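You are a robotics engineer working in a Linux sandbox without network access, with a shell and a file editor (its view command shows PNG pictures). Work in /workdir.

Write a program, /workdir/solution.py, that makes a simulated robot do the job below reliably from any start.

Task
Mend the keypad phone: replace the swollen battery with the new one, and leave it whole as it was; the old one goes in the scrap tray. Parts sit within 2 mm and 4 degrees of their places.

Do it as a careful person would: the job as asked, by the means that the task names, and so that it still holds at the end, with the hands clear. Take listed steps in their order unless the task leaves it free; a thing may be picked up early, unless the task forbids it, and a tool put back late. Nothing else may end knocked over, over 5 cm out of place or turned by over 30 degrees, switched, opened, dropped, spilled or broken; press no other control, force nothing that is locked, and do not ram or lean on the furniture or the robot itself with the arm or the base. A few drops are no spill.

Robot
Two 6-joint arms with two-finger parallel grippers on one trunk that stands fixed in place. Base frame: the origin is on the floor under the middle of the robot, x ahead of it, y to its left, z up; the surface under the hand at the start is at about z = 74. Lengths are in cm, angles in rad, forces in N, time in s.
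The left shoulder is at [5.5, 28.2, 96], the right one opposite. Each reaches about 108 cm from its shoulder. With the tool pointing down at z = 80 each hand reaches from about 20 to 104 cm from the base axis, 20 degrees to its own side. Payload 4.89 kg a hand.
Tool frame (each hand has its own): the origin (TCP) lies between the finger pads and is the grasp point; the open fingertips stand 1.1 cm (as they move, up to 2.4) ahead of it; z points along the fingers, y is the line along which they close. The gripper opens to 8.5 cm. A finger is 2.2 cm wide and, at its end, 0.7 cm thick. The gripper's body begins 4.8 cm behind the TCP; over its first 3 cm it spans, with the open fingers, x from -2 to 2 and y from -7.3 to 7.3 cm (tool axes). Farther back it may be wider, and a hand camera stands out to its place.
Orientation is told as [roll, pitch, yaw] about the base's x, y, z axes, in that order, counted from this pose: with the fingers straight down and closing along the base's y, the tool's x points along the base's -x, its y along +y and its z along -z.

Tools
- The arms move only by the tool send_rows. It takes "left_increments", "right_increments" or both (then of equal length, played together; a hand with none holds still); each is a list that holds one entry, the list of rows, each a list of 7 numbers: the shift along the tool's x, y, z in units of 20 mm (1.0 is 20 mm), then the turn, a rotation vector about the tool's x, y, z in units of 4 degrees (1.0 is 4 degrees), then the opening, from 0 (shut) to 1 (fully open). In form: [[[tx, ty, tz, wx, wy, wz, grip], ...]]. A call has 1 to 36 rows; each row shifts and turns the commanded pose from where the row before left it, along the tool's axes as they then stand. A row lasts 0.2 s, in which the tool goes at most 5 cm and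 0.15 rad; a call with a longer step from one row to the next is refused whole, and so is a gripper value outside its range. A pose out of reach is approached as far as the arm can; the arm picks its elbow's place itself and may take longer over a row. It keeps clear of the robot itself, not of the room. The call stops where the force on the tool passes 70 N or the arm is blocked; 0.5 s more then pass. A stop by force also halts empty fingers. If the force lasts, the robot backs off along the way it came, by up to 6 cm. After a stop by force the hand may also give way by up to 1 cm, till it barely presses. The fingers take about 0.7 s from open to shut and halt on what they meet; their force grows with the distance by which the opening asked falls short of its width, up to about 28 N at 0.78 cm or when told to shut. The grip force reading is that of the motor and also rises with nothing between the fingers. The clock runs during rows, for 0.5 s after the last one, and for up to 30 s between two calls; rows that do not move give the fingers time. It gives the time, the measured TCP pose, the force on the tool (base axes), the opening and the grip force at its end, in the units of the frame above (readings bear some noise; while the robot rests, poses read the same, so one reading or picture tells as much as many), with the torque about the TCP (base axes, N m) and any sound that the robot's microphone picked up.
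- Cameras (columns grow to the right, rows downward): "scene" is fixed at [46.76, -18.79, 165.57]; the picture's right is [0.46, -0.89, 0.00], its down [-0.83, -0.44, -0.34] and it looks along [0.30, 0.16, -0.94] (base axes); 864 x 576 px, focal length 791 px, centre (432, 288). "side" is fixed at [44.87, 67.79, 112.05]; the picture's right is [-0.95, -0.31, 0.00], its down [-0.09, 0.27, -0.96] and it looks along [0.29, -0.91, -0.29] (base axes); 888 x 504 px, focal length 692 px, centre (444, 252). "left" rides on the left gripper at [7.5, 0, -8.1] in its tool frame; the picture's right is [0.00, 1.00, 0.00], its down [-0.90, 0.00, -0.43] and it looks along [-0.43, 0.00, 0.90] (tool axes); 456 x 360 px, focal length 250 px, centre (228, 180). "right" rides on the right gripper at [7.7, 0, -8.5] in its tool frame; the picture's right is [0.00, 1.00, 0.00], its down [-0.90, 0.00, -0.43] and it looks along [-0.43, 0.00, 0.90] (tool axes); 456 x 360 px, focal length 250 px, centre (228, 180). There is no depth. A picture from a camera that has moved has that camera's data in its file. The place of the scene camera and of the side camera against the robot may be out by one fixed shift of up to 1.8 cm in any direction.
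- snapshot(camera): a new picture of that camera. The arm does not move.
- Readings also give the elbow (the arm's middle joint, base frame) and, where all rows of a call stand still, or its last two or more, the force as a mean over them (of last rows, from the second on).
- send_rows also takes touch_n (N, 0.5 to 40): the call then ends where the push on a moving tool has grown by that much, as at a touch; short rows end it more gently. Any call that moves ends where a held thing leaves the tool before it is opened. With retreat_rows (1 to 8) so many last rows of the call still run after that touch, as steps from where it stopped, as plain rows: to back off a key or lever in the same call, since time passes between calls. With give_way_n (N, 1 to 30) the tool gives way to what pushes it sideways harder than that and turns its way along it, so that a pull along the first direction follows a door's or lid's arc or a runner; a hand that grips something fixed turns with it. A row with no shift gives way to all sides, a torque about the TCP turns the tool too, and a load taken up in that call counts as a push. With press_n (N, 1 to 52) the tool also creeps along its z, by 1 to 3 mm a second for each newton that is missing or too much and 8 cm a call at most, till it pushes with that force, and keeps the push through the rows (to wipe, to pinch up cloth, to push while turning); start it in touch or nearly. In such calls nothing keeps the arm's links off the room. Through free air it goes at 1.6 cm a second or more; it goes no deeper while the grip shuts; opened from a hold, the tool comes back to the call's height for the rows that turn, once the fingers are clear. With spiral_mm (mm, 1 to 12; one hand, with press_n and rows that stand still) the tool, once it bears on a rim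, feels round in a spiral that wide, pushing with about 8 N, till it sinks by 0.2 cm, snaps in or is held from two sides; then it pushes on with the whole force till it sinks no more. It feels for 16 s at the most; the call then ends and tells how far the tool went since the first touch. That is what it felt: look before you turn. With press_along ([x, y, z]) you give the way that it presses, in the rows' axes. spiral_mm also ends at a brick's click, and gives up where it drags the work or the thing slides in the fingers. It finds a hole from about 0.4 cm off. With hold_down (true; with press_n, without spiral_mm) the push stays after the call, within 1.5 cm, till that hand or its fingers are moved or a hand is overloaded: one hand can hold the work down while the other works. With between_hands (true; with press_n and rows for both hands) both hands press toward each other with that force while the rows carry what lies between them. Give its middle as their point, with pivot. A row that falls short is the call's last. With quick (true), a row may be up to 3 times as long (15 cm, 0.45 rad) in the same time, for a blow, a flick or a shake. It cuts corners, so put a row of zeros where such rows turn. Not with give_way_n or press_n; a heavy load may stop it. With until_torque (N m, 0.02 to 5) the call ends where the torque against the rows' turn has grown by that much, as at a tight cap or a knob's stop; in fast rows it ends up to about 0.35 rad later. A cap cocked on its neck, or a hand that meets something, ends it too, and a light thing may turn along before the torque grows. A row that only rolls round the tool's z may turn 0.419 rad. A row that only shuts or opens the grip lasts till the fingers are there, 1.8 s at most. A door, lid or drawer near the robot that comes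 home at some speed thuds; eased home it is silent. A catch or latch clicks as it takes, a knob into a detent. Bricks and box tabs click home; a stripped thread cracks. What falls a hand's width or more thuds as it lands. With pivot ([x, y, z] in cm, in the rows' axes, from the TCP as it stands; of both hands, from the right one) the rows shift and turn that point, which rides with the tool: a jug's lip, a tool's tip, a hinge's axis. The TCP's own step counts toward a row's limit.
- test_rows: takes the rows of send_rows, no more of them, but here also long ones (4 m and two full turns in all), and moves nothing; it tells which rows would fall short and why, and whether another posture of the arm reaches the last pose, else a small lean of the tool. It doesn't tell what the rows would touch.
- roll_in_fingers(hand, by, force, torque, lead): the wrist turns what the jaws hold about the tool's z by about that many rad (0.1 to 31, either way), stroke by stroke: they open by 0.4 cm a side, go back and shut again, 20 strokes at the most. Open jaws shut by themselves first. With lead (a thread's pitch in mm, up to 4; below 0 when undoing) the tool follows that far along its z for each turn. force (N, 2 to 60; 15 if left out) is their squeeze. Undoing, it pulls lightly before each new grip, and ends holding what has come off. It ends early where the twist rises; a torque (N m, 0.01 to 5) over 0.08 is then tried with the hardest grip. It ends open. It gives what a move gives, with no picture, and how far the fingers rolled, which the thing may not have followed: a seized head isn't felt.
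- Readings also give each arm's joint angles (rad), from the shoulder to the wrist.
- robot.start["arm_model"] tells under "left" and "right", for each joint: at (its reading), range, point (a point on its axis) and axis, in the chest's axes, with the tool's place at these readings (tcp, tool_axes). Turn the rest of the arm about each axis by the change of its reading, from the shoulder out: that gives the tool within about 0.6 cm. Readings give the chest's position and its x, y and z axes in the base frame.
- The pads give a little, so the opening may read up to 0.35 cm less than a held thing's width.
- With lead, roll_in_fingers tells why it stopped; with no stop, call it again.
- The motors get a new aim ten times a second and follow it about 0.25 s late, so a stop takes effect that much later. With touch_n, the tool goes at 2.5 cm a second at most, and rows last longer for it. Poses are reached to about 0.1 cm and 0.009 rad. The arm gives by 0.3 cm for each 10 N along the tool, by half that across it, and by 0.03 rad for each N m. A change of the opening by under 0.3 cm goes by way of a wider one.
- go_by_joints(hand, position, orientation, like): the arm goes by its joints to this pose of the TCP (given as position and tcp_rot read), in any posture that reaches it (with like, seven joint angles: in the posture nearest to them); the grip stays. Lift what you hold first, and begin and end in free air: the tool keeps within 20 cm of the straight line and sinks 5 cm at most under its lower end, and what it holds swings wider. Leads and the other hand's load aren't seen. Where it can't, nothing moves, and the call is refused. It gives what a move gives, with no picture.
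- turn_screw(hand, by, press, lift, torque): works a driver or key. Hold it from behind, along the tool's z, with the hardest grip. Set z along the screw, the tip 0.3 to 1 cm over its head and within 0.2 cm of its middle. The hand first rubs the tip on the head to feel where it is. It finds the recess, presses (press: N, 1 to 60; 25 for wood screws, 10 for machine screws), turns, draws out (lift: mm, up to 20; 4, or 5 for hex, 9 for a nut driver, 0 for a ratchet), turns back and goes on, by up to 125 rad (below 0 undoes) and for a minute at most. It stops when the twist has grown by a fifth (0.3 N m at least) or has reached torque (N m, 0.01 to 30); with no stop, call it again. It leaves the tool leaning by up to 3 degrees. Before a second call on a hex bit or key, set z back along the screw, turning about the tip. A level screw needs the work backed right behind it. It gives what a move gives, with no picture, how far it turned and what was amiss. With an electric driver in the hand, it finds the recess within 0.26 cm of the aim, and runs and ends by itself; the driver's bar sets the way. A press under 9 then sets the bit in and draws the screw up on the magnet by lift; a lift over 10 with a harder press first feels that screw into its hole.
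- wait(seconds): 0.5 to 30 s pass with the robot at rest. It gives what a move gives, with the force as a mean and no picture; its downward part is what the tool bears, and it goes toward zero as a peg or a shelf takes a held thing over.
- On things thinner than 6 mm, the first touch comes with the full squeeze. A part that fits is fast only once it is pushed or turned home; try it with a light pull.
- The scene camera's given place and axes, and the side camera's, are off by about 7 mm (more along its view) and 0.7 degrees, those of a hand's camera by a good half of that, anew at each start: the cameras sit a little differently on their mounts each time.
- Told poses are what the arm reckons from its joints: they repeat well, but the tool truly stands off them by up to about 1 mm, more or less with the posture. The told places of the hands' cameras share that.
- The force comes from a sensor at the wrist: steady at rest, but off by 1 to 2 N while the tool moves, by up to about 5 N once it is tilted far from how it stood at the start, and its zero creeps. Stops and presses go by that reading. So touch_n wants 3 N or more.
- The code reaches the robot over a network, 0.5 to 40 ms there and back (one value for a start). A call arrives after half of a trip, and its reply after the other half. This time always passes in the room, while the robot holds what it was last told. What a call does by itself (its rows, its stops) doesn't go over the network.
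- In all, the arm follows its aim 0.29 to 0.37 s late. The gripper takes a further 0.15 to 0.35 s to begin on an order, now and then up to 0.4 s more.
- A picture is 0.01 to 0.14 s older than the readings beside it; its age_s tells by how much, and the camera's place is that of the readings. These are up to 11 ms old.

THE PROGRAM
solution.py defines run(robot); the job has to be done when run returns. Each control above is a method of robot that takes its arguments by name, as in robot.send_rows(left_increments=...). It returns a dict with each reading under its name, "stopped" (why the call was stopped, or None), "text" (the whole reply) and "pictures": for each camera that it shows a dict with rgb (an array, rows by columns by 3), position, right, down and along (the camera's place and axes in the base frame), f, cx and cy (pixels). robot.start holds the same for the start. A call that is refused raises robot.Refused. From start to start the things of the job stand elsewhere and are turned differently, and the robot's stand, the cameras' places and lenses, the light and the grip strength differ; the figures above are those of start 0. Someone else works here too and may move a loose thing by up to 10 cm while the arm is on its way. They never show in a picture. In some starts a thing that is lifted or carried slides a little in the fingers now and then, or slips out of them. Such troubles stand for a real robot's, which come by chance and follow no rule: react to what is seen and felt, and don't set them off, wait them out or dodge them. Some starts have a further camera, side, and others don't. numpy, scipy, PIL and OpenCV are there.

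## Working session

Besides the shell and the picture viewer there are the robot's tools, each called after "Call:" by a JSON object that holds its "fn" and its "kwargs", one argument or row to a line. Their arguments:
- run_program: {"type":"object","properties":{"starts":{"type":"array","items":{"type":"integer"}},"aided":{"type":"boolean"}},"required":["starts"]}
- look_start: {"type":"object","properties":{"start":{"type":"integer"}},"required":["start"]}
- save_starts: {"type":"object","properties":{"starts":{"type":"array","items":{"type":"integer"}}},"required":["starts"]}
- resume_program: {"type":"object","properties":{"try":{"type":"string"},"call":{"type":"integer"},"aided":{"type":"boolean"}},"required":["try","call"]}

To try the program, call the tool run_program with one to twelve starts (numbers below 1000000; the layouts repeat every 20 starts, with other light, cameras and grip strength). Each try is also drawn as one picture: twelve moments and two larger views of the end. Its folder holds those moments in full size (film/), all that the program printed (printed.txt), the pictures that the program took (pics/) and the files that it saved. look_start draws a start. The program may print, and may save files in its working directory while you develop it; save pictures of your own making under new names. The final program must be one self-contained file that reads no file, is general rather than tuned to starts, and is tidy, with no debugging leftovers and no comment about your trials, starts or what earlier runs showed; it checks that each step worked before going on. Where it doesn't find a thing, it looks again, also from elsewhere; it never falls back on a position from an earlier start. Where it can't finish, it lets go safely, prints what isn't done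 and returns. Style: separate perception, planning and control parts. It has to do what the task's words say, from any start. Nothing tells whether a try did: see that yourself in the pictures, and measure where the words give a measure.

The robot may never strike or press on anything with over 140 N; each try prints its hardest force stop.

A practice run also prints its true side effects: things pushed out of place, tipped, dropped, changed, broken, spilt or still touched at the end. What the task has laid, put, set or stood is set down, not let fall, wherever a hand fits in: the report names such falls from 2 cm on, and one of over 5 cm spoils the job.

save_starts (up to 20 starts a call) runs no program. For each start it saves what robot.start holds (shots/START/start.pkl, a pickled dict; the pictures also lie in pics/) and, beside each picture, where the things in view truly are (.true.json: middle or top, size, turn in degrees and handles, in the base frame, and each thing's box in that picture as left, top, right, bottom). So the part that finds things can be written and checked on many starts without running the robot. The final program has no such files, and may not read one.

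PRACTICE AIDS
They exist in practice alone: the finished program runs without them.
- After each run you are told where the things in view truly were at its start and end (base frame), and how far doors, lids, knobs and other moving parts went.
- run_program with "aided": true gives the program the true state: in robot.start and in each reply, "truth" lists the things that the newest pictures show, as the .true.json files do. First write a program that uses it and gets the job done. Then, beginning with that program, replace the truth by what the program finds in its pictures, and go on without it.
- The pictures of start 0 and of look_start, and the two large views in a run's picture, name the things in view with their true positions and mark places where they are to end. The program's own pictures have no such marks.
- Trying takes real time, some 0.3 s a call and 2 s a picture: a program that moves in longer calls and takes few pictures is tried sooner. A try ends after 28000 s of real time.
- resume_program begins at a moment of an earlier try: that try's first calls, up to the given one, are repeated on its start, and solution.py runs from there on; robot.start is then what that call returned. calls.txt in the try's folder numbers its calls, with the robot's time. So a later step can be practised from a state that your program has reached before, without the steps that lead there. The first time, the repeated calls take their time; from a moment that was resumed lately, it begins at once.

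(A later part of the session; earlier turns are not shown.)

```bash
cd /workdir && cat src/d_planning.py src/e_control.py
```

```text
# ======================================================================================
# Planning
# ======================================================================================

# How a thing is taken: the hand's heading against the thing's length, the opening to come
# with, the height of the fingertips over its underside, and the widths that mean "held".
Grip = namedtuple('Grip', 'heading opening tip_height widths')

COVER_GRIP = Grip(math.pi, 7.0, 0.25, (5.1, 5.7))
SEAL_GRIP = Grip(math.pi, 5.5, 0.12, (1.5, 4.2))
NEW_BATTERY_GRIP = Grip(math.pi, 5.0, 0.25, (3.3, 3.9))
OLD_BATTERY_GRIP = Grip(-math.pi / 2, 6.6, 0.1, (5.3, 5.9))
GRIPS = {COVER.name: COVER_GRIP, SEAL.name: SEAL_GRIP, NEW_BATTERY.name: NEW_BATTERY_GRIP,
         OLD_BATTERY.name: OLD_BATTERY_GRIP}

# The seal is wider than this in the fingers only while the battery is in it.
FILLED_SEAL_WIDTH = 3.2
# Where the seal lies across the parked cover before and after it leaves the battery.
SEAL_BEFORE = Frame.level(-2.2, 0.0, COVER_SIZE[2], -math.pi / 2)
SEAL_AFTER = Frame.level(2.15, 0.0, COVER_SIZE[2], -math.pi / 2)
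IN_PHONE = Frame.level(z=BAY_FLOOR)

LOOK_HEIGHT = 7.0
CARRY_HEIGHT = 2.9
MIDDLE_HEADING = 0.45
HELPER_LEAN = 0.38
PRESS_OPENING = 5.3


def hand_pose(position, heading):
    """The hand with its fingers down; its camera looks along the heading."""
    return Frame(position, turn(heading * UP) @ FINGERS_DOWN)


def heading_of(hand):
    return wrap(hand.yaw + math.pi)


def grasp(thing, width):
    """The hand's pose in the thing's frame once the fingers have shut to this width."""
    grip = GRIPS[thing.name]
    return hand_pose((grip.tip_height + fingertip_reach(width)) * UP, grip.heading)


def viewpoint(thing, pose, table):
    """From here the hand camera sees the thing as it will be grasped."""
    heading = pose.yaw + GRIPS.get(thing.name, COVER_GRIP).heading
    if thing is OLD_BATTERY or thing is TRAY:
        heading = MIDDLE_HEADING + wrap(heading - MIDDLE_HEADING + 0.0, math.pi)
    return hand_pose([*pose.position[:2], table + LOOK_HEIGHT], heading)


def calibration_viewpoints(phone, table):
    """Poses that see the phone from several sides, heights and offsets."""
    toward_robot = -phone.axes[:, 1] * np.sign(phone.axes[0, 1])
    middle, heading = phone.at_height(table).position, phone.yaw + math.pi
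    return [hand_pose(middle + 10 * UP + 7 * toward_robot - 3 * phone.axes[:, 0], heading),
            hand_pose(middle + 11 * UP - 2 * phone.axes[:, 0], heading - 2.3),
            hand_pose(middle + 8 * UP - phone.axes[:, 0], heading - 1.3)]


def search_viewpoints(mat, around):
    """Wider and wider views: first around the last known place, then all over the mat."""
    z = TABLE_HEIGHT + 20
    low, high = mat.low + [12, 8, 0], mat.high - [6, 8, 0]
    if around is not None:
        for ahead, heading in ((3.0, 0.0), (11.0, 0.0), (0.0, 1.3)):
            x, y, _ = np.clip(around.position + [ahead, 0, 0], low, high)
            yield hand_pose([x, y, z], heading)
    for heading in (0.0, 0.9):
        for x in np.linspace(low[0], high[0], 3):
            for y in (0.8 * high[1] + 0.2 * low[1], 0.2 * high[1] + 0.8 * low[1]):
                yield hand_pose([x, y, z], heading)


def outside_by(thing, pose, points):
    """How far the points lie outside of the thing's outline; negative inside."""
    corners = body_corners(thing)[:, :2]
    local = pose.inverse()(points)[..., :2]
    return np.maximum(corners.min(axis=0) - local, local - corners.max(axis=0)).max(axis=-1)


def parking_place(mat, phone, obstacles, table):
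    """A free place near the phone for the cover and for the fingers that work around it."""
    free = mat.free.copy()
    for thing, pose in obstacles:
        free &= outside_by(thing, pose, Mat.CELLS) > 0.5
    room = cv2.distanceTransform(np.uint8(free), cv2.DIST_L2, 5) * Mat.CELL
    footprint = grid(np.linspace(-7.2, 5.8, 9), np.linspace(-4.6, 4.6, 7), [0.0])
    places = mat.points(1.0)
    options = []
    for yaw in (phone.yaw, *np.radians([-60, -90, -120, -150, -180])):
        points = places[:, None] + footprint @ turn(yaw * UP).T
        cells = np.round((points - Mat.CELLS[0, 0]) / Mat.CELL).astype(int)
        clearance = room[np.clip(cells[..., 0], 0, len(room) - 1),
                         np.clip(cells[..., 1], 0, room.shape[1] - 1)].min(axis=1)
        merit = (np.minimum(clearance, 2.0) - 0.5 * abs(wrap(yaw - phone.yaw))
                 - 0.05 * np.linalg.norm(places - phone.position, axis=1) - 10 * (clearance == 0))
        best = np.argmax(merit)
        options.append((merit[best], Frame.level(*places[best, :2], table, yaw)))
    return max(options, key=lambda option: option[0])[1]


def hold_down_pose(phone, mat):
    """The helper's fingertips on the phone's head, the hand leaning away from the cover.

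    It swings aside where it would reach the leaflet that stands behind the mat.
    """
    head = phone([np.mean(HEAD_X), 0.0, PHONE_TOP])
    outward = wrap(phone.yaw + math.pi)
    for swing in np.radians([0, 10, 20, 30]):
        lean = outward + swing
        if head[0] + 13.0 * math.cos(lean) < mat.high[0] + 2.5 and lean > 0.85:
            break
    axes = turn((lean - math.pi) * UP) @ turn([0.0, -HELPER_LEAN, 0.0]) @ FINGERS_DOWN
    head = head - 0.4 * swing * phone.axes[:, 0]
    return Frame(head - fingertip_reach(0.0) * axes[:, 2] + 1.1 * math.sin(HELPER_LEAN) * UP, axes)


def press_pose(top, tray):
    """One fingertip on this pose, the other beside the phone: on the robot's side if it can."""
    across = top.axes[:, 1] * -np.sign(top.axes[0, 1])
    half = PRESS_OPENING / 2 + 0.35
    if tray is not None and outside_by(TRAY, tray, top.position + 2 * half * across) < 1.8:
        across = -across
    position = top.position + half * across + fingertip_reach(PRESS_OPENING) * UP
    return hand_pose(position, top.yaw + math.pi)


def sits_in(pose, place, slack):
    return (pose.distance(place) < slack and abs(wrap(pose.yaw - place.yaw)) < 0.3 * slack
            and abs(pose.z - place.z) < 0.5 and pose.tilt < 0.1)


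# ======================================================================================
# Control
# ======================================================================================

# Lengths of a row, which lasts 0.2 s.
FAST, STEADY, SLOW, CREEP = 4.0, 2.0, 0.4, 0.1
TURN_PER_ROW = 0.14
TOUCH = 3.5


class Setback(Exception):
    """Something did not go as planned; the step has to look afresh."""


class Arm:
    """One arm, moved to absolute poses by rows of increments."""

    def __init__(self, robot, side):
        self.robot, self.side = robot, side
        self.read(robot.start)
        self.aim = self.pose
        self.opening = FULLY_OPEN

    def read(self, reply):
        rotation = Rotation.from_euler('xyz', reply[self.side + '_tcp_rot']).as_matrix()
        self.pose = Frame(reply[self.side + '_position'], rotation @ FINGERS_DOWN)
        self.width = reply[self.side + '_grip_width']
        self.heard = ' '.join(line for line in reply['text'].splitlines() if 'heard' in line)

    def rows(self, start, end, step):
        """Rows along a straight line. The wrist turns the way that its range allows."""
        headings = [wrap(heading_of(pose) - MIDDLE_HEADING) for pose in (start, end)]
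        if abs(headings[1] - headings[0]) > 2.5:
            half_turn = turn((headings[1] - headings[0]) / 2 * UP)
            middle = Frame((start.position + end.position) / 2, half_turn @ start.axes)
            return self.rows(start, middle, step) + self.rows(middle, end, step)
        shift, rotation = end.position - start.position, turn_vector(start.axes.T @ end.axes)
        count = max(1, math.ceil(np.linalg.norm(shift) / step - 0.01),
                    math.ceil(np.linalg.norm(rotation) / TURN_PER_ROW))
        return [[*(shift @ start.axes @ turn(rotation * k / count) / count / 2.0),
                 *(rotation / count / math.radians(4.0))] for k in range(count)]

    def send(self, rows, **options):
        """Play rows; True if they ran to their end."""
        rows = [[*map(float, row), min(1.0, self.opening / FULLY_OPEN)] for row in rows]
        for first in range(0, len(rows), 36):
            increments = {self.side + '_increments': [rows[first:first + 36]]}
            reply = self.robot.send_rows(**increments, **options)
            self.read(reply)
            if reply['stopped']:
                self.aim = self.pose
                return False
        return True

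    def move(self, *legs, opening=None, rest=0, **options):
        """Go through legs of (pose, row length); False if the move was stopped on the way."""
        if opening is not None:
            self.opening = opening
        rows = []
        for target, step in legs:
            rows += self.rows(self.aim, target, step)
            self.aim = target
        if not self.send(rows + [[0.0] * 6] * rest, **options):
            return False
        miss = self.aim.inverse() @ self.pose
        if np.linalg.norm(miss.position) > 1.0 or np.linalg.norm(turn_vector(miss.axes)) > 0.1:
            self.aim = self.pose
            raise Setback(f'the {self.side} arm fell short of a pose')
        self.aim = self.aim @ Frame(0.4 * miss.position, turn(0.4 * turn_vector(miss.axes)))
        return True

    def travel(self, target, opening=None):
        """Go to a pose through free air, rising first if the hand is low."""
        legs = [(target, FAST)]
        safe = min(target.z, TABLE_HEIGHT + LOOK_HEIGHT - 0.5)
        if self.aim.z < safe - 0.3:
            legs.insert(0, (self.aim.at_height(safe), STEADY))
        if not self.move(*legs, opening=opening, rest=1):
            raise Setback(f'the {self.side} arm was stopped on its way')

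    def set_opening(self, opening):
        self.opening = opening
        self.send([[0.0] * 6])

    def feel_down(self, target, overshoot, approach=0.5, opening=None):
        """Come down on a pose gently. Gives the height over it of the touch, or None."""
        legs = [(target.shifted(-overshoot * UP), CREEP)]
        if self.aim.z > target.z + approach + 0.1:
            legs.insert(0, (target.shifted(approach * UP), SLOW))
        if self.move(*legs, opening=opening, touch_n=TOUCH):
            return None
        return self.pose.z - target.z

    def hold_down(self, force):
        way = [float(value) for value in -UP @ self.aim.axes]
        self.send([[0.0] * 6] * 5, press_n=force, press_along=way, hold_down=True)
        self.aim = self.pose
```

```bash
cd /workdir && cat src/f_job.py dev/trace.py
```

```text
# ======================================================================================
# The job
# ======================================================================================

HELPER_ASIDE = hand_pose([45.0, 52.0, 102.0], 0.0)
ROUNDS = 7


class Unfinished(Exception):
    """The job cannot go on."""


Held = namedtuple('Held', 'thing in_hand')


class Workbench:
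    """The two hands, the hand camera and what is known of the things on the mat."""

    def __init__(self, robot):
        self.robot = robot
        self.hand, self.helper = Arm(robot, 'right'), Arm(robot, 'left')
        self.mount_error = np.zeros(6)
        self.table = TABLE_HEIGHT
        self.mat = None
        self.poses = {}
        self.held = None
        self.view = None

    # ---- Looking ---------------------------------------------------------------------

    def balanced(self, view):
        colour = None if self.mat is None else self.mat.colour_in(view)
        if colour is not None:
            view.balance(colour)
        return view

    def look(self):
        """A picture of the hand camera. What the hand holds is measured, then masked."""
        view = View(self.robot.snapshot(camera='right')['pictures']['right'], self.mount_error)
        for hull in finger_hulls(self.hand.width):
            view.block(self.hand.pose(hull))
        self.view = self.balanced(view)
        if self.held:
            thing, in_hand = self.held
            if thing is SEAL:
                thing = seal_of_width(self.hand.width)
            pose = find(thing, view, self.hand.pose @ in_hand)
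            if pose is not None:
                in_hand = self.hand.pose.inverse() @ pose
                self.held = self.held._replace(in_hand=in_hand)
            view.block((self.hand.pose @ in_hand)(body_corners(thing, 0.3)))
        return view

    def see(self, thing, view, anywhere=True):
        """Find a thing in a picture and remember where it is; None if it does not show."""
        guess = self.poses.get(thing.name)
        if guess is None:
            guess = Frame.level(z=self.table + PEDESTAL_HEIGHT * (thing is NEW_BATTERY))
        pose = find(thing, view, guess, self.mat if anywhere else None)
        if pose is not None:
            self.poses[thing.name] = pose
        return pose

    def mask(self, thing):
        """Keep a thing that lies on another out of that one's measurement."""
        self.view.block(self.poses[thing.name](body_corners(thing, 0.15)))

    def search(self, thing):
        for pose in search_viewpoints(self.mat, self.poses.get(thing.name)):
            self.go(pose)
            if self.see(thing, self.look()) is not None:
                return
        raise Unfinished(f'the {thing.name} is nowhere to be seen')

    def inspect(self, thing, viewpoint_for=None):
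        """Look at a thing from close by, following it if it is not where it was."""
        if thing.name not in self.poses:
            self.search(thing)
        for _ in range(4):
            guess = self.poses[thing.name]
            self.go(viewpoint_for(guess) if viewpoint_for else viewpoint(thing, guess, self.table))
            pose = self.see(thing, self.look())
            if pose is None:
                self.search(thing)
            elif pose.distance(guess) < 1.2 and abs(wrap(pose.yaw - guess.yaw)) < 0.2:
                return pose
            if thing is OLD_BATTERY:
                pose = self.poses[thing.name]
                self.poses[thing.name] = pose.levelled(self.support_under(pose))
        raise Setback(f'the {thing.name} could not be measured')

    def support_under(self, pose):
        """The height of what a thing at this place would lie on."""
        for thing, height in ((COVER, COVER_SIZE[2]), (OPEN_PHONE, BAY_FLOOR), (TRAY, TRAY_FLOOR)):
            known = self.poses.get(thing.name)
            if known is not None and outside_by(thing, known, pose.position) < 0:
                return known.z + height
        return self.table

    # ---- Handling --------------------------------------------------------------------

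    def go(self, pose):
        """Move the hand: open if it is empty, else with a check that it keeps its load."""
        if not self.held:
            self.hand.travel(pose, FULLY_OPEN)
            return
        legs = [(pose, STEADY)]
        clear = self.carry_height()
        if self.hand.aim.z < clear - 0.2:
            legs.insert(0, (self.hand.aim.at_height(clear), 1.0))
        self.check_hold(self.hand.move(*legs, rest=1))

    def carry_height(self):
        """The TCP's height at which the load just clears everything on the mat."""
        thing, in_hand = self.held
        lowest = (self.hand.aim @ in_hand)(body_corners(thing))[:, 2].min()
        return self.table + CARRY_HEIGHT + self.hand.aim.z - lowest

    def check_hold(self, arrived=True):
        thing, in_hand = self.held
        if not arrived:
            self.hand.set_opening(0.0)
        if self.hand.width < GRIPS[thing.name].widths[0]:
            self.held = None
            self.poses[thing.name] = (self.hand.pose @ in_hand).levelled(self.table + 0.5)
            raise Setback(f'the {thing.name} slipped from the fingers')
        if not arrived:
            raise Setback(f'the hand was stopped while it carried the {thing.name}')

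    def take(self, thing, width=None):
        """Shut the fingers on a thing that has just been inspected."""
        pose, grip = self.poses[thing.name], GRIPS[thing.name]
        width = width or np.mean(grip.widths)
        target = min((pose @ Frame.level(yaw=yaw) @ grasp(thing, width) for yaw in (0.0, math.pi)),
                     key=lambda hand: abs(wrap(hand.yaw - self.hand.aim.yaw)))
        above = Frame(target.position + (self.hand.aim.z - target.z) * UP, target.axes)
        if not self.hand.move((above, SLOW), (target, SLOW), opening=grip.opening, touch_n=TOUCH):
            if self.hand.pose.z > target.z + 0.3:
                raise Setback(f'a finger met something beside the {thing.name}')
            growth = fingertip_reach(width) - fingertip_reach(grip.opening)
            self.hand.move((self.hand.aim.shifted((growth + 0.05) * UP), SLOW))
        self.hand.set_opening(0.0)
        if not grip.widths[0] < self.hand.width < grip.widths[1]:
            raise Setback(f'the fingers did not shut on the {thing.name}')
        offset = (self.hand.pose.inverse() @ pose).position * [1, 0, 1]
        self.held = Held(thing, Frame(offset, target.axes.T @ pose.axes))

    def over(self, place):
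        """The hand's pose that brings the load to this place."""
        return place @ self.held.in_hand.inverse()

    def peek(self, thing, place_on, reach):
        """With the load in hand, look past it at the thing that it is to go on."""
        def viewpoint_for(pose):
            hand = self.over(place_on(pose))
            heading = heading_of(hand)
            ahead = reach * np.array([math.cos(heading), math.sin(heading), 0.0])
            return hand_pose(hand.position + ahead, heading).at_height(self.carry_height())
        return self.inspect(thing, viewpoint_for)

    def lower(self, place, approach=0.5):
        """Lower the load onto a place; gives the height over it at which it came to rest."""
        target = self.over(place)
        self.go(target.at_height(max(self.carry_height(), target.z + approach)))
        height = self.hand.feel_down(target, 0.5, approach)
        self.check_hold()
        return -0.5 if height is None else height

    def release(self):
        """Open the fingers; the seal needs them wide apart to spring free."""
        thing, in_hand = self.held
        pose = self.hand.pose @ in_hand
        self.poses[thing.name] = pose.levelled(self.support_under(pose) if thing is not COVER else pose.z)
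        self.held = None
        self.hand.set_opening(FULLY_OPEN if thing is SEAL else GRIPS[thing.name].opening)
        self.hand.move((self.hand.aim.at_height(self.table + LOOK_HEIGHT), STEADY))

    def let_go(self):
        """Set down whatever is held where it is, and lift both hands off the work."""
        if self.helper.aim.distance(HELPER_ASIDE) > 1.0:
            self.helper.move((self.helper.aim @ Frame.level(z=-10.0), STEADY))
            self.helper.travel(HELPER_ASIDE)
        if self.held:
            self.hand.feel_down(self.hand.aim.at_height(self.table + 2.0), 0.0)
            self.release()
        elif self.hand.aim.z < self.table + LOOK_HEIGHT - 0.5:
            if self.hand.opening == 0.0:
                self.hand.set_opening(min(FULLY_OPEN, self.hand.width + 2.5))
            self.hand.move((self.hand.aim.at_height(self.table + LOOK_HEIGHT), STEADY))


class Repair(Workbench):
    """The steps of the repair. Each looks first, and returns True once it sees its work done."""

    def __init__(self, robot):
        super().__init__(robot)
        self.cover_loosened = False
        self.seal_is_empty = False
        self.slide_tries = 0
        self.fast = set()

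    def steps(self):
        return [('finding the things on the mat', self.survey),
                ('calibrating the hand camera', self.calibrate),
                ('taking the back cover off', self.take_cover_off),
                ('getting the old battery out', self.free_old_battery),
                ('putting the old battery in the scrap tray', self.scrap_old_battery),
                ('fitting the new battery', lambda: self.fit(NEW_BATTERY)),
                ('fitting the seal', lambda: self.fit(SEAL)),
                ('fitting the back cover', lambda: self.fit(COVER))]

    def survey(self):
        """Find the mat with the scene camera, map it from above and feel its height."""
        self.helper.travel(HELPER_ASIDE)
        self.mat = Mat.find(View(self.robot.snapshot(camera='scene')['pictures']['scene']))
        if self.mat is None:
            self.hand.travel(hand_pose([58.0, 0.0, 108.0], 0.0))
        else:
            middle = (self.mat.low + self.mat.high) / 2
            self.hand.travel(hand_pose([self.mat.low[0] + 11.0, middle[1], 106.0], 0.0))
        view = self.look()
        mapped = Mat.find(view)
        if mapped is not None and (self.mat is None or mapped.free.sum() > 0.8 * self.mat.free.sum()):
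            self.mat = mapped
        if self.mat is None:
            raise Setback('the mat does not show')
        for thing in (CLOSED_PHONE, NEW_BATTERY, TRAY):
            self.see(thing, self.balanced(view))
        if CLOSED_PHONE.name not in self.poses:
            self.search(CLOSED_PHONE)
        spot = self.free_place()
        target = hand_pose(spot.position + fingertip_reach(5.0) * UP, spot.yaw + math.pi)
        self.hand.travel(target.at_height(self.table + LOOK_HEIGHT), 5.0)
        height = self.hand.feel_down(target, 1.0)
        if height is not None and abs(height) < 0.6:
            self.table += height
            self.poses = {name: pose.shifted(height * UP) for name, pose in self.poses.items()}
        return True

    def free_place(self):
        obstacles = [(thing, self.poses[thing.name]) for thing in (CLOSED_PHONE, NEW_BATTERY, TRAY)
                     if thing.name in self.poses]
        return parking_place(self.mat, self.poses[CLOSED_PHONE.name], obstacles, self.table)

    def calibrate(self):
        """Work out how the camera sits on the hand from several views of the phone."""
        phone = self.inspect(CLOSED_PHONE).levelled(self.table)
        views = [self.view]
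        for pose in calibration_viewpoints(phone, self.table):
            self.go(pose)
            views.append(self.look())
        fit = fit_edges(CLOSED_PHONE, views, phone, calibrate=True)
        if fit.quality < 0.8:
            raise Setback('the views of the phone do not agree')
        self.mount_error = fit.mount_error
        self.poses[CLOSED_PHONE.name] = fit.pose
        return True

    def take_cover_off(self):
        if self.cover_loosened:
            cover = self.inspect(COVER)
            place = self.free_place()
            if cover.distance(place) < 1.5 and abs(cover.z - self.table) < 0.3 and cover.tilt < 0.05:
                return True
            on_phone = sits_in(cover, self.poses[CLOSED_PHONE.name] @ IN_PHONE, 0.4)
        else:
            self.inspect(CLOSED_PHONE)
            on_phone = True
        if on_phone:
            self.pull_cover()
        else:
            self.take(COVER)
        place = self.free_place()
        if self.lower(place) > 0.4:
            self.mat.free &= outside_by(COVER, place, Mat.CELLS) > 0
        self.release()
        return False

    def pull_cover(self):
        """Hold the phone down by its head and pull the cover out of its clips."""
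        phone = self.poses[CLOSED_PHONE.name]
        hold = hold_down_pose(phone, self.mat)
        self.helper.travel(hold @ Frame.level(z=-10.0), 0.3)
        self.helper.move((hold.shifted(0.7 * UP), STEADY))
        now = self.see(CLOSED_PHONE, self.look(), anywhere=False)
        if now is None or now.distance(phone) > 0.3:
            raise Setback('the phone has been moved')
        height = self.helper.feel_down(hold, 0.7, 0.7)
        if height is None:
            raise Setback("the left hand missed the phone's head")
        self.poses[COVER.name] = now @ IN_PHONE
        self.take(COVER)
        self.helper.hold_down(20.0)
        self.cover_loosened = True
        self.check_hold(self.hand.move((self.hand.aim.shifted(1.5 * UP), 0.15)))
        self.helper.move((self.helper.aim @ Frame.level(z=-10.0), STEADY))
        self.helper.travel(HELPER_ASIDE)
        self.poses.setdefault(SEAL.name, now @ IN_PHONE)

    def free_old_battery(self):
        """Bring the seal, with the battery in it, onto the cover and lift it off there."""
        cover = self.poses[COVER.name]
        on_cover = outside_by(COVER, cover, self.poses[SEAL.name].position) < 0
        along_cover = lambda pose: viewpoint(COVER, Frame(pose.position, cover.axes), self.table)
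        seal = self.inspect(SEAL, along_cover if on_cover else None)
        if self.seal_is_empty:
            return True
        self.mask(SEAL)
        if on_cover:
            self.poses.setdefault(OLD_BATTERY.name, cover @ SEAL_BEFORE)
            battery = self.see(OLD_BATTERY, self.view)
            if battery is not None and seal.distance(battery) > 3.85:
                return True
            if battery is not None:
                self.mask(OLD_BATTERY)
            cover = self.see(COVER, self.view, anywhere=False) or cover
            offset = (cover @ SEAL_BEFORE).inverse() @ seal
            ready = abs(offset.position[0]) < 0.4 and abs(wrap(offset.yaw, math.pi)) < 0.15
            if ready and (battery is not None or abs(offset.position[1]) < 0.5):
                self.slide_seal_off(cover, seal)
                return False
            self.inspect(SEAL)
        else:
            self.see(OPEN_PHONE, self.view, anywhere=False)
        self.take(SEAL, 3.8)
        self.check_hold(self.hand.move((self.hand.aim.shifted(1.2 * UP), 0.3)))
        self.peek(COVER, lambda pose: pose @ SEAL_BEFORE, 5.0)
        self.seal_is_empty = self.hand.width < FILLED_SEAL_WIDTH
        self.lower(self.poses[COVER.name] @ (SEAL_AFTER if self.seal_is_empty else SEAL_BEFORE))
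        self.release()
        return False

    def slide_seal_off(self, cover, seal):
        """Take the seal so lightly by its ends that the battery stays behind.

        The fingers reach down past the cover's sides, so that the seal cannot slip off
        their tips; it is lifted over the battery and laid down beside it.
        """
        opening = 6.07 - 0.05 * min(self.slide_tries, 3)
        self.slide_tries += 1
        start, end = (cover @ hand_pose([x, 0.0, 0.15 + fingertip_reach(opening)], math.pi)
                      for x in (cover.inverse()(seal.position)[0], SEAL_AFTER.position[0]))
        if not self.hand.move((start.at_height(self.hand.aim.z), SLOW), (start, SLOW),
                              opening=7.5, touch_n=TOUCH):
            raise Setback('a finger met something beside the cover')
        self.hand.set_opening(opening)
        self.poses[SEAL.name] = cover @ SEAL_AFTER
        self.hand.move((start.shifted(1.15 * UP), STEADY), (end.shifted(1.15 * UP), 2.3), (end, STEADY))
        self.hand.set_opening(7.5)
        self.hand.move((end.at_height(self.table + LOOK_HEIGHT), STEADY))

    def scrap_old_battery(self):
        battery = self.inspect(OLD_BATTERY)
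        if battery.z < self.table + 0.8:
            self.mask(OLD_BATTERY)
            tray = self.see(TRAY, self.view)
            if tray and outside_by(TRAY, tray, battery(body_corners(OLD_BATTERY))).max() < 0:
                return True
        self.take(OLD_BATTERY)

        def in_tray(tray):
            places = [tray @ Frame.level(z=TRAY_FLOOR, yaw=k * math.pi / 2) for k in range(4)]
            return min(places, key=lambda place: abs(heading_of(self.over(place))))

        self.lower(in_tray(self.peek(TRAY, in_tray, 2.0)))
        self.release()
        return False

    def fit(self, part):
        """Put a part into the phone, or make sure of it if it lies there."""
        pose = self.inspect(part)
        if pose.distance(self.poses[OPEN_PHONE.name]) < 11.0:
            self.mask(part)
            phone = self.see(OPEN_PHONE, self.view, anywhere=False)
            if phone is not None and sits_in(pose, phone @ IN_PHONE, 0.35 if part is SEAL else 0.2):
                if part.name in self.fast:
                    return True
                if self.press_home(part, phone):
                    self.fast.add(part.name)
                    return False
                self.inspect(part)
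        self.fast.discard(part.name)
        self.take(part, 2.1 if part is SEAL else None)
        self.insert(part)
        return False

    def insert(self, part):
        """Lower the held part into the phone, trying around the aim if it lands on a rim."""
        for dx, dy in ((0, 0), (0, 0), (0.08, 0), (0, 0.08), (0, -0.08), (-0.08, 0)):
            phone = self.peek(OPEN_PHONE, lambda pose: pose @ IN_PHONE, 4.3)
            height = self.lower(phone @ IN_PHONE @ Frame.level(dx, dy), 1.3 if part is COVER else 0.9)
            if part is SEAL:
                break
            if 'snap' in self.hand.heard or (part is NEW_BATTERY and abs(height) < BAY_RIM / 2):
                self.fast.add(part.name)
                break
        self.release()

    def press_home(self, part, phone):
        """Press a part down with one fingertip; True if it snaps in or lies at its depth."""
        target = press_pose(phone @ IN_PHONE @ Frame.level(z=part.size[2]), self.poses.get(TRAY.name))
        self.hand.travel(target.at_height(self.table + LOOK_HEIGHT), PRESS_OPENING)
        height = self.hand.feel_down(target, 0.5, 0.6)
        home = 'snap' in self.hand.heard or (height is not None and height < 0.06)
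        self.hand.move((self.hand.aim.at_height(self.table + LOOK_HEIGHT), 1.0))
        return home

    def pursue(self, step):
        for _ in range(ROUNDS):
            try:
                if step():
                    return
            except Setback as setback:
                print(f'Trying again: {setback}.')
                self.let_go()
        raise Unfinished('it failed too often')

    def withdraw(self):
        self.let_go()
        self.hand.travel(self.hand.aim.at_height(max(self.hand.aim.z, self.table + 20.0)))


def run(robot):
    repair = Repair(robot)
    steps = repair.steps()
    for number, (name, step) in enumerate(steps):
        try:
            repair.pursue(step)
        except (Unfinished, Setback, robot.Refused) as trouble:
            print(f'Stopped at {name}: {trouble}.')
            print('Not done: ' + '; '.join(name for name, _ in steps[number:]) + '.')
            break
    else:
        print('The phone has its new battery and is closed; the old one is in the scrap tray.')
    try:
        repair.withdraw()
    except (Setback, robot.Refused) as trouble:
        print(f'The hands could not be withdrawn all the way: {trouble}.')


# ---------------- development tracing (not part of the solution) ----------------
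import pickle, time as _time, traceback
np.set_printoptions(precision=2, suppress=True, linewidth=200)
_NAMES = {'phone':'keypad phone','back cover':'yellow back cover','seal':'battery seal','new battery':'new battery','old battery':'swollen battery','scrap tray':'scrap tray'}
class _Proxy:
    def __init__(s, robot): s.r = robot; s.start = robot.start; s.Refused = robot.Refused; s.n = 0; s.truth = {}; s.clock = 0; s.last = robot.start
    def _t(s, r):
        t = r.get('truth')
        if isinstance(t, dict): t = t.get('things', t)
        if t: s.truth = {x['name']: x for x in t}
    def send_rows(s, **k):
        r = s.r.send_rows(**k); s.n += 1; s._t(r); s.last = r
        side = 'left' if 'left_increments' in k else 'right'
        extra = [e for e in r['text'].split('chest axes')[-1].split('\n')[1:] if 'truth' not in e]
        o = ','.join(x for x in k if 'incr' not in x)
        print(f"   {s.n} [{r['clock']:.1f}] {side[0]} n={len(k[side+'_increments'][0])} {o} p={np.array(r[side+'_position'])} F={np.array(r[side+'_force'])} w={r[side+'_grip_width']} gf={r[side+'_grip_force']}", ' | '.join(e.replace("(right hand): the force on the tool changed by as much as was asked; the commanded pose now lies on the row's line, as far along as the tool got",'TOUCH')[:200] for e in extra))
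        return r
    def snapshot(s, camera):
        r = s.r.snapshot(camera=camera); s.n += 1; s._t(r)
        print(f'   {s.n} snap {camera}')
        J = _JOB[0]
        pickle.dump(dict(pic=r['pictures'][camera], truth=s.truth, hand=(J.hand.pose.position, J.hand.pose.axes), width=J.hand.width, mount=J.mount_error, table=J.table,
                         held=J.held and (J.held.thing.name, J.held.in_hand.position, J.held.in_hand.axes), mat=J.mat and (J.mat.low, J.mat.high),
                         poses={k: (v.position, v.axes) for k, v in J.poses.items()}), open(f's{s.n:03d}.pkl', 'wb'))
        return r
_JOB = []
_find = find
def find(thing, view, guess, mat=None):
    _Q.clear(); p = _find(thing, view, guess, mat); t = _JOB[0].robot.truth.get(_NAMES[thing.name]); e = ''
    if p is not None:
        e = f'{p.position} yaw {math.degrees(p.yaw):.1f} tilt {math.degrees(p.tilt):.1f}'
        if t:
            T = Frame.level(*t['centre'][:2], t['foot_top_z'][0], math.radians(t['yaw'])) @ Frame.level(1.4*(thing.name == 'phone'))
            e += f"  ERR {T.inverse()(p.position)} {wrap(math.degrees(p.yaw-T.yaw), 90 if thing is TRAY else 360):+.1f} true tilt {t.get('tilt')}"
    print(f'      find {thing.name}: {e or None} q={_Q}')
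    return p
_Q = []
_fit_edges = fit_edges
def fit_edges(thing, views, pose, freedom=SLIDING, calibrate=False):
    f = _fit_edges(thing, views, pose, freedom, calibrate); _Q.append(round(float(f.quality), 2))
    if calibrate: print('      CAL', f.quality, np.round(f.mount_error*[1,1,1,57.3,57.3,57.3], 3), f.pose.position, math.degrees(f.pose.yaw))
    return f
_init = Repair.__init__
def _new_init(self, robot):
    _JOB[:] = [self]; _init(self, robot)
Repair.__init__ = _new_init
def _logged(cls, name):
    f = getattr(cls, name)
    def g(self, *a, **k):
        print(f'{name}', *[x.name for x in a if isinstance(x, Thing)])
        r = f(self, *a, **k)
        if name in ('lower', 'press_home', 'survey'): print(f'   -> {name}', r, f'table {self.table:.2f}' if name == 'survey' else '')
        return r
    setattr(cls, name, g)
for _n in ('survey','calibrate','take_cover_off','pull_cover','free_old_battery','slide_seal_off','scrap_old_battery','fit','insert','press_home','take','lower','search','let_go'): _logged(Repair, _n)
_run = run
def run(robot):
    try: _run(_Proxy(robot))
    except Exception: traceback.print_exc(); print(traceback.format_exc())
```

Call:
{"fn": "run_program", "kwargs": {
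  "starts": [0],
  "aided": true
}}

```text
start 0: the program ran to its end; ended at 178 s after 110 calls; force stops 0; side effects: none; picture: runs/034_start0/film.png
truly, at the start (base frame, cm): keypad phone middle [70.4, -7.8, 75.0], turned -107.0 degrees; new battery middle [75.0, 8.5, 75.6], turned -95.0 degrees; yellow back cover middle [70.0, -9.2, 75.5], turned -107.0 degrees; scrap top [77.5, -27.0, 74.4], turned -90.0 degrees; winding rod middle [80.6, 26.9, 79.2], turned -90.0 degrees; chuck body middle [67.5, 27.0, 75.4], turned -90.0 degrees; ball bearing middle [61.2, 27.0, 75.5], turned -90.0 degrees; tool housing middle [80.5, 20.0, 79.0], turned -90.0 degrees; collet middle [67.5, 20.0, 75.1], turned -90.0 degrees; knurled chuck nut middle [74.0, 23.5, 75.3], turned -90.0 degrees; nose piece middle [61.2, 20.0, 75.6], turned -90.0 degrees; grey parts board middle [71.0, 23.5, 75.4], turned -90.0 degrees; battery board middle [75.0, 8.5, 74.6], turned -95.0 degrees; scrap tray middle [77.5, -27.0, 75.2], turned -90.0 degrees; gearbox middle [80.5, 50.0, 76.6], turned -90.0 degrees; leaflet middle [98.4, 38.5, 87.3], turned -90.0 degrees
truly, at the end (base frame, cm): keypad phone middle [68.1, -2.2, 75.7], turned 162.0 degrees; new battery middle [75.0, 8.5, 75.6], turned -95.0 degrees; battery seal middle [59.5, 1.1, 76.0], turned 163.0 degrees; yellow back cover middle [60.9, -2.0, 74.5], turned -108.0 degrees; scrap top [77.5, -27.0, 74.4], turned -90.0 degrees; nose piece middle [61.2, 20.0, 75.6], turned -90.0 degrees; battery board middle [75.0, 8.5, 74.6], turned -95.0 degrees; collet middle [67.5, 20.0, 75.1], turned -90.0 degrees; ball bearing middle [61.2, 27.0, 75.5], turned -90.0 degrees; grey parts board middle [71.0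, 23.5, 75.4], turned -90.0 degrees; tool housing middle [80.5, 20.0, 79.0], turned -90.0 degrees; knurled chuck nut middle [74.0, 23.5, 75.3], turned -90.0 degrees; chuck body middle [67.5, 27.0, 75.4], turned -90.0 degrees; winding rod middle [80.6, 26.9, 79.2], turned -90.0 degrees; grey parts board middle [71.0, 53.5, 74.6], turned -90.0 degrees; scrap tray middle [77.5, -27.0, 75.2], turned -90.0 degrees
f=27.3 
Trying again: the fingers did not shut on the seal.
let_go
   92 [147.9] r n=1  p=[59.11  1.26 77.86] F=[0.3 0.6 0.2] w=6.8 gf=0.0 
   93 [148.9] r n=2  p=[59.07  1.25 80.97] F=[ 0.   0.3 -0.2] w=6.8 gf=0.1 
free_old_battery
   94 [152.1] r n=13  p=[59.52  1.06 81.03] F=[-0.4 -0.2 -0.1] w=8.53 gf=0.0 
   95 snap right
      find seal: [59.53  1.06 75.51] yaw 162.8 tilt 12.7  ERR [-0.04  0.03  0.71] +0.8 true tilt 13 q=[0.61, 1.0, 0.61]
      find old battery: None q=[0.0, 0.0, 0.0, 0.0]
      find back cover: [60.82 -2.04 74.04] yaw -107.7 tilt 0.0  ERR [ 0.07 -0.06  0.04] +0.3 true tilt 0 q=[0.81, 0.82]
   96 [155.6] r n=13  p=[59.5   1.06 81.03] F=[-0.5 -0.7 -0.1] w=8.53 gf=0.0 
   97 snap right
      find seal: [59.53  1.09 75.49] yaw 162.3 tilt 11.8  ERR [-0.03  0.    0.69] +0.3 true tilt 13 q=[0.62, 1.0, 0.62]
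take seal
   98 [158.3] r n=10 touch_n p=[59.09  1.25 77.86] F=[0.3 0.2 0.8] w=5.51 gf=0.2 
   99 [160.4] r n=1  p=[59.09  1.26 77.86] F=[0.2 0.2 0.4] w=4.28 gf=28.4 
Trying again: the fingers did not shut on the seal.
let_go
   100 [161.6] r n=1  p=[59.09  1.26 77.86] F=[0.3 0.  0.7] w=6.8 gf=0.0 
   101 [162.6] r n=2  p=[59.07  1.26 80.96] F=[0.6 0.1 0. ] w=6.8 gf=0.1 
free_old_battery
   102 [165.9] r n=13  p=[59.53  1.02 81.07] F=[-0.2 -0.6  0.1] w=8.53 gf=0.0 
   103 snap right
      find seal: [59.53  1.11 75.51] yaw 162.8 tilt 12.5  ERR [-0.03 -0.02  0.71] +0.8 true tilt 13 q=[0.65, 1.0, 0.65]
      find old battery: None q=[0.0, 0.0, 0.0, 0.0]
      find back cover: [60.83 -2.01 74.04] yaw -107.8 tilt 0.0  ERR [ 0.03 -0.06  0.04] +0.2 true tilt 0 q=[0.8, 0.8]
   104 [169.3] r n=13  p=[59.52  1.02 81.07] F=[-0.2 -0.5 -0.1] w=8.53 gf=0.0 
   105 snap right
      find seal: [59.52  1.1  75.52] yaw 162.3 tilt 11.4  ERR [-0.02 -0.01  0.72] +0.3 true tilt 13 q=[0.67, 1.0, 0.67]
take seal
   106 [172.1] r n=10 touch_n p=[59.08  1.23 77.88] F=[0.5 0.2 0.2] w=5.51 gf=0.1 
   107 [173.9] r n=1  p=[59.07  1.23 77.88] F=[0.5 0.  0.3] w=4.32 gf=28.1 
Trying again: the fingers did not shut on the seal.
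let_go
   108 [175.1] r n=1  p=[59.07  1.23 77.89] F=[0.8 0.2 0. ] w=6.8 gf=0.2 
   109 [176.2] r n=2  p=[59.06  1.22 80.98] F=[ 0.5  0.  -0.1] w=6.8 gf=0.0 
Stopped at getting the old battery out: it failed too often.
Not done: getting the old battery out; putting the old battery in the scrap tray; fitting the new battery; fitting the seal; fitting the back cover.
let_go
   110 [177.8] r n=5  p=[59.03  1.24 94.02] F=[0.4 0.1 0.2] w=6.8 gf=0.0
```

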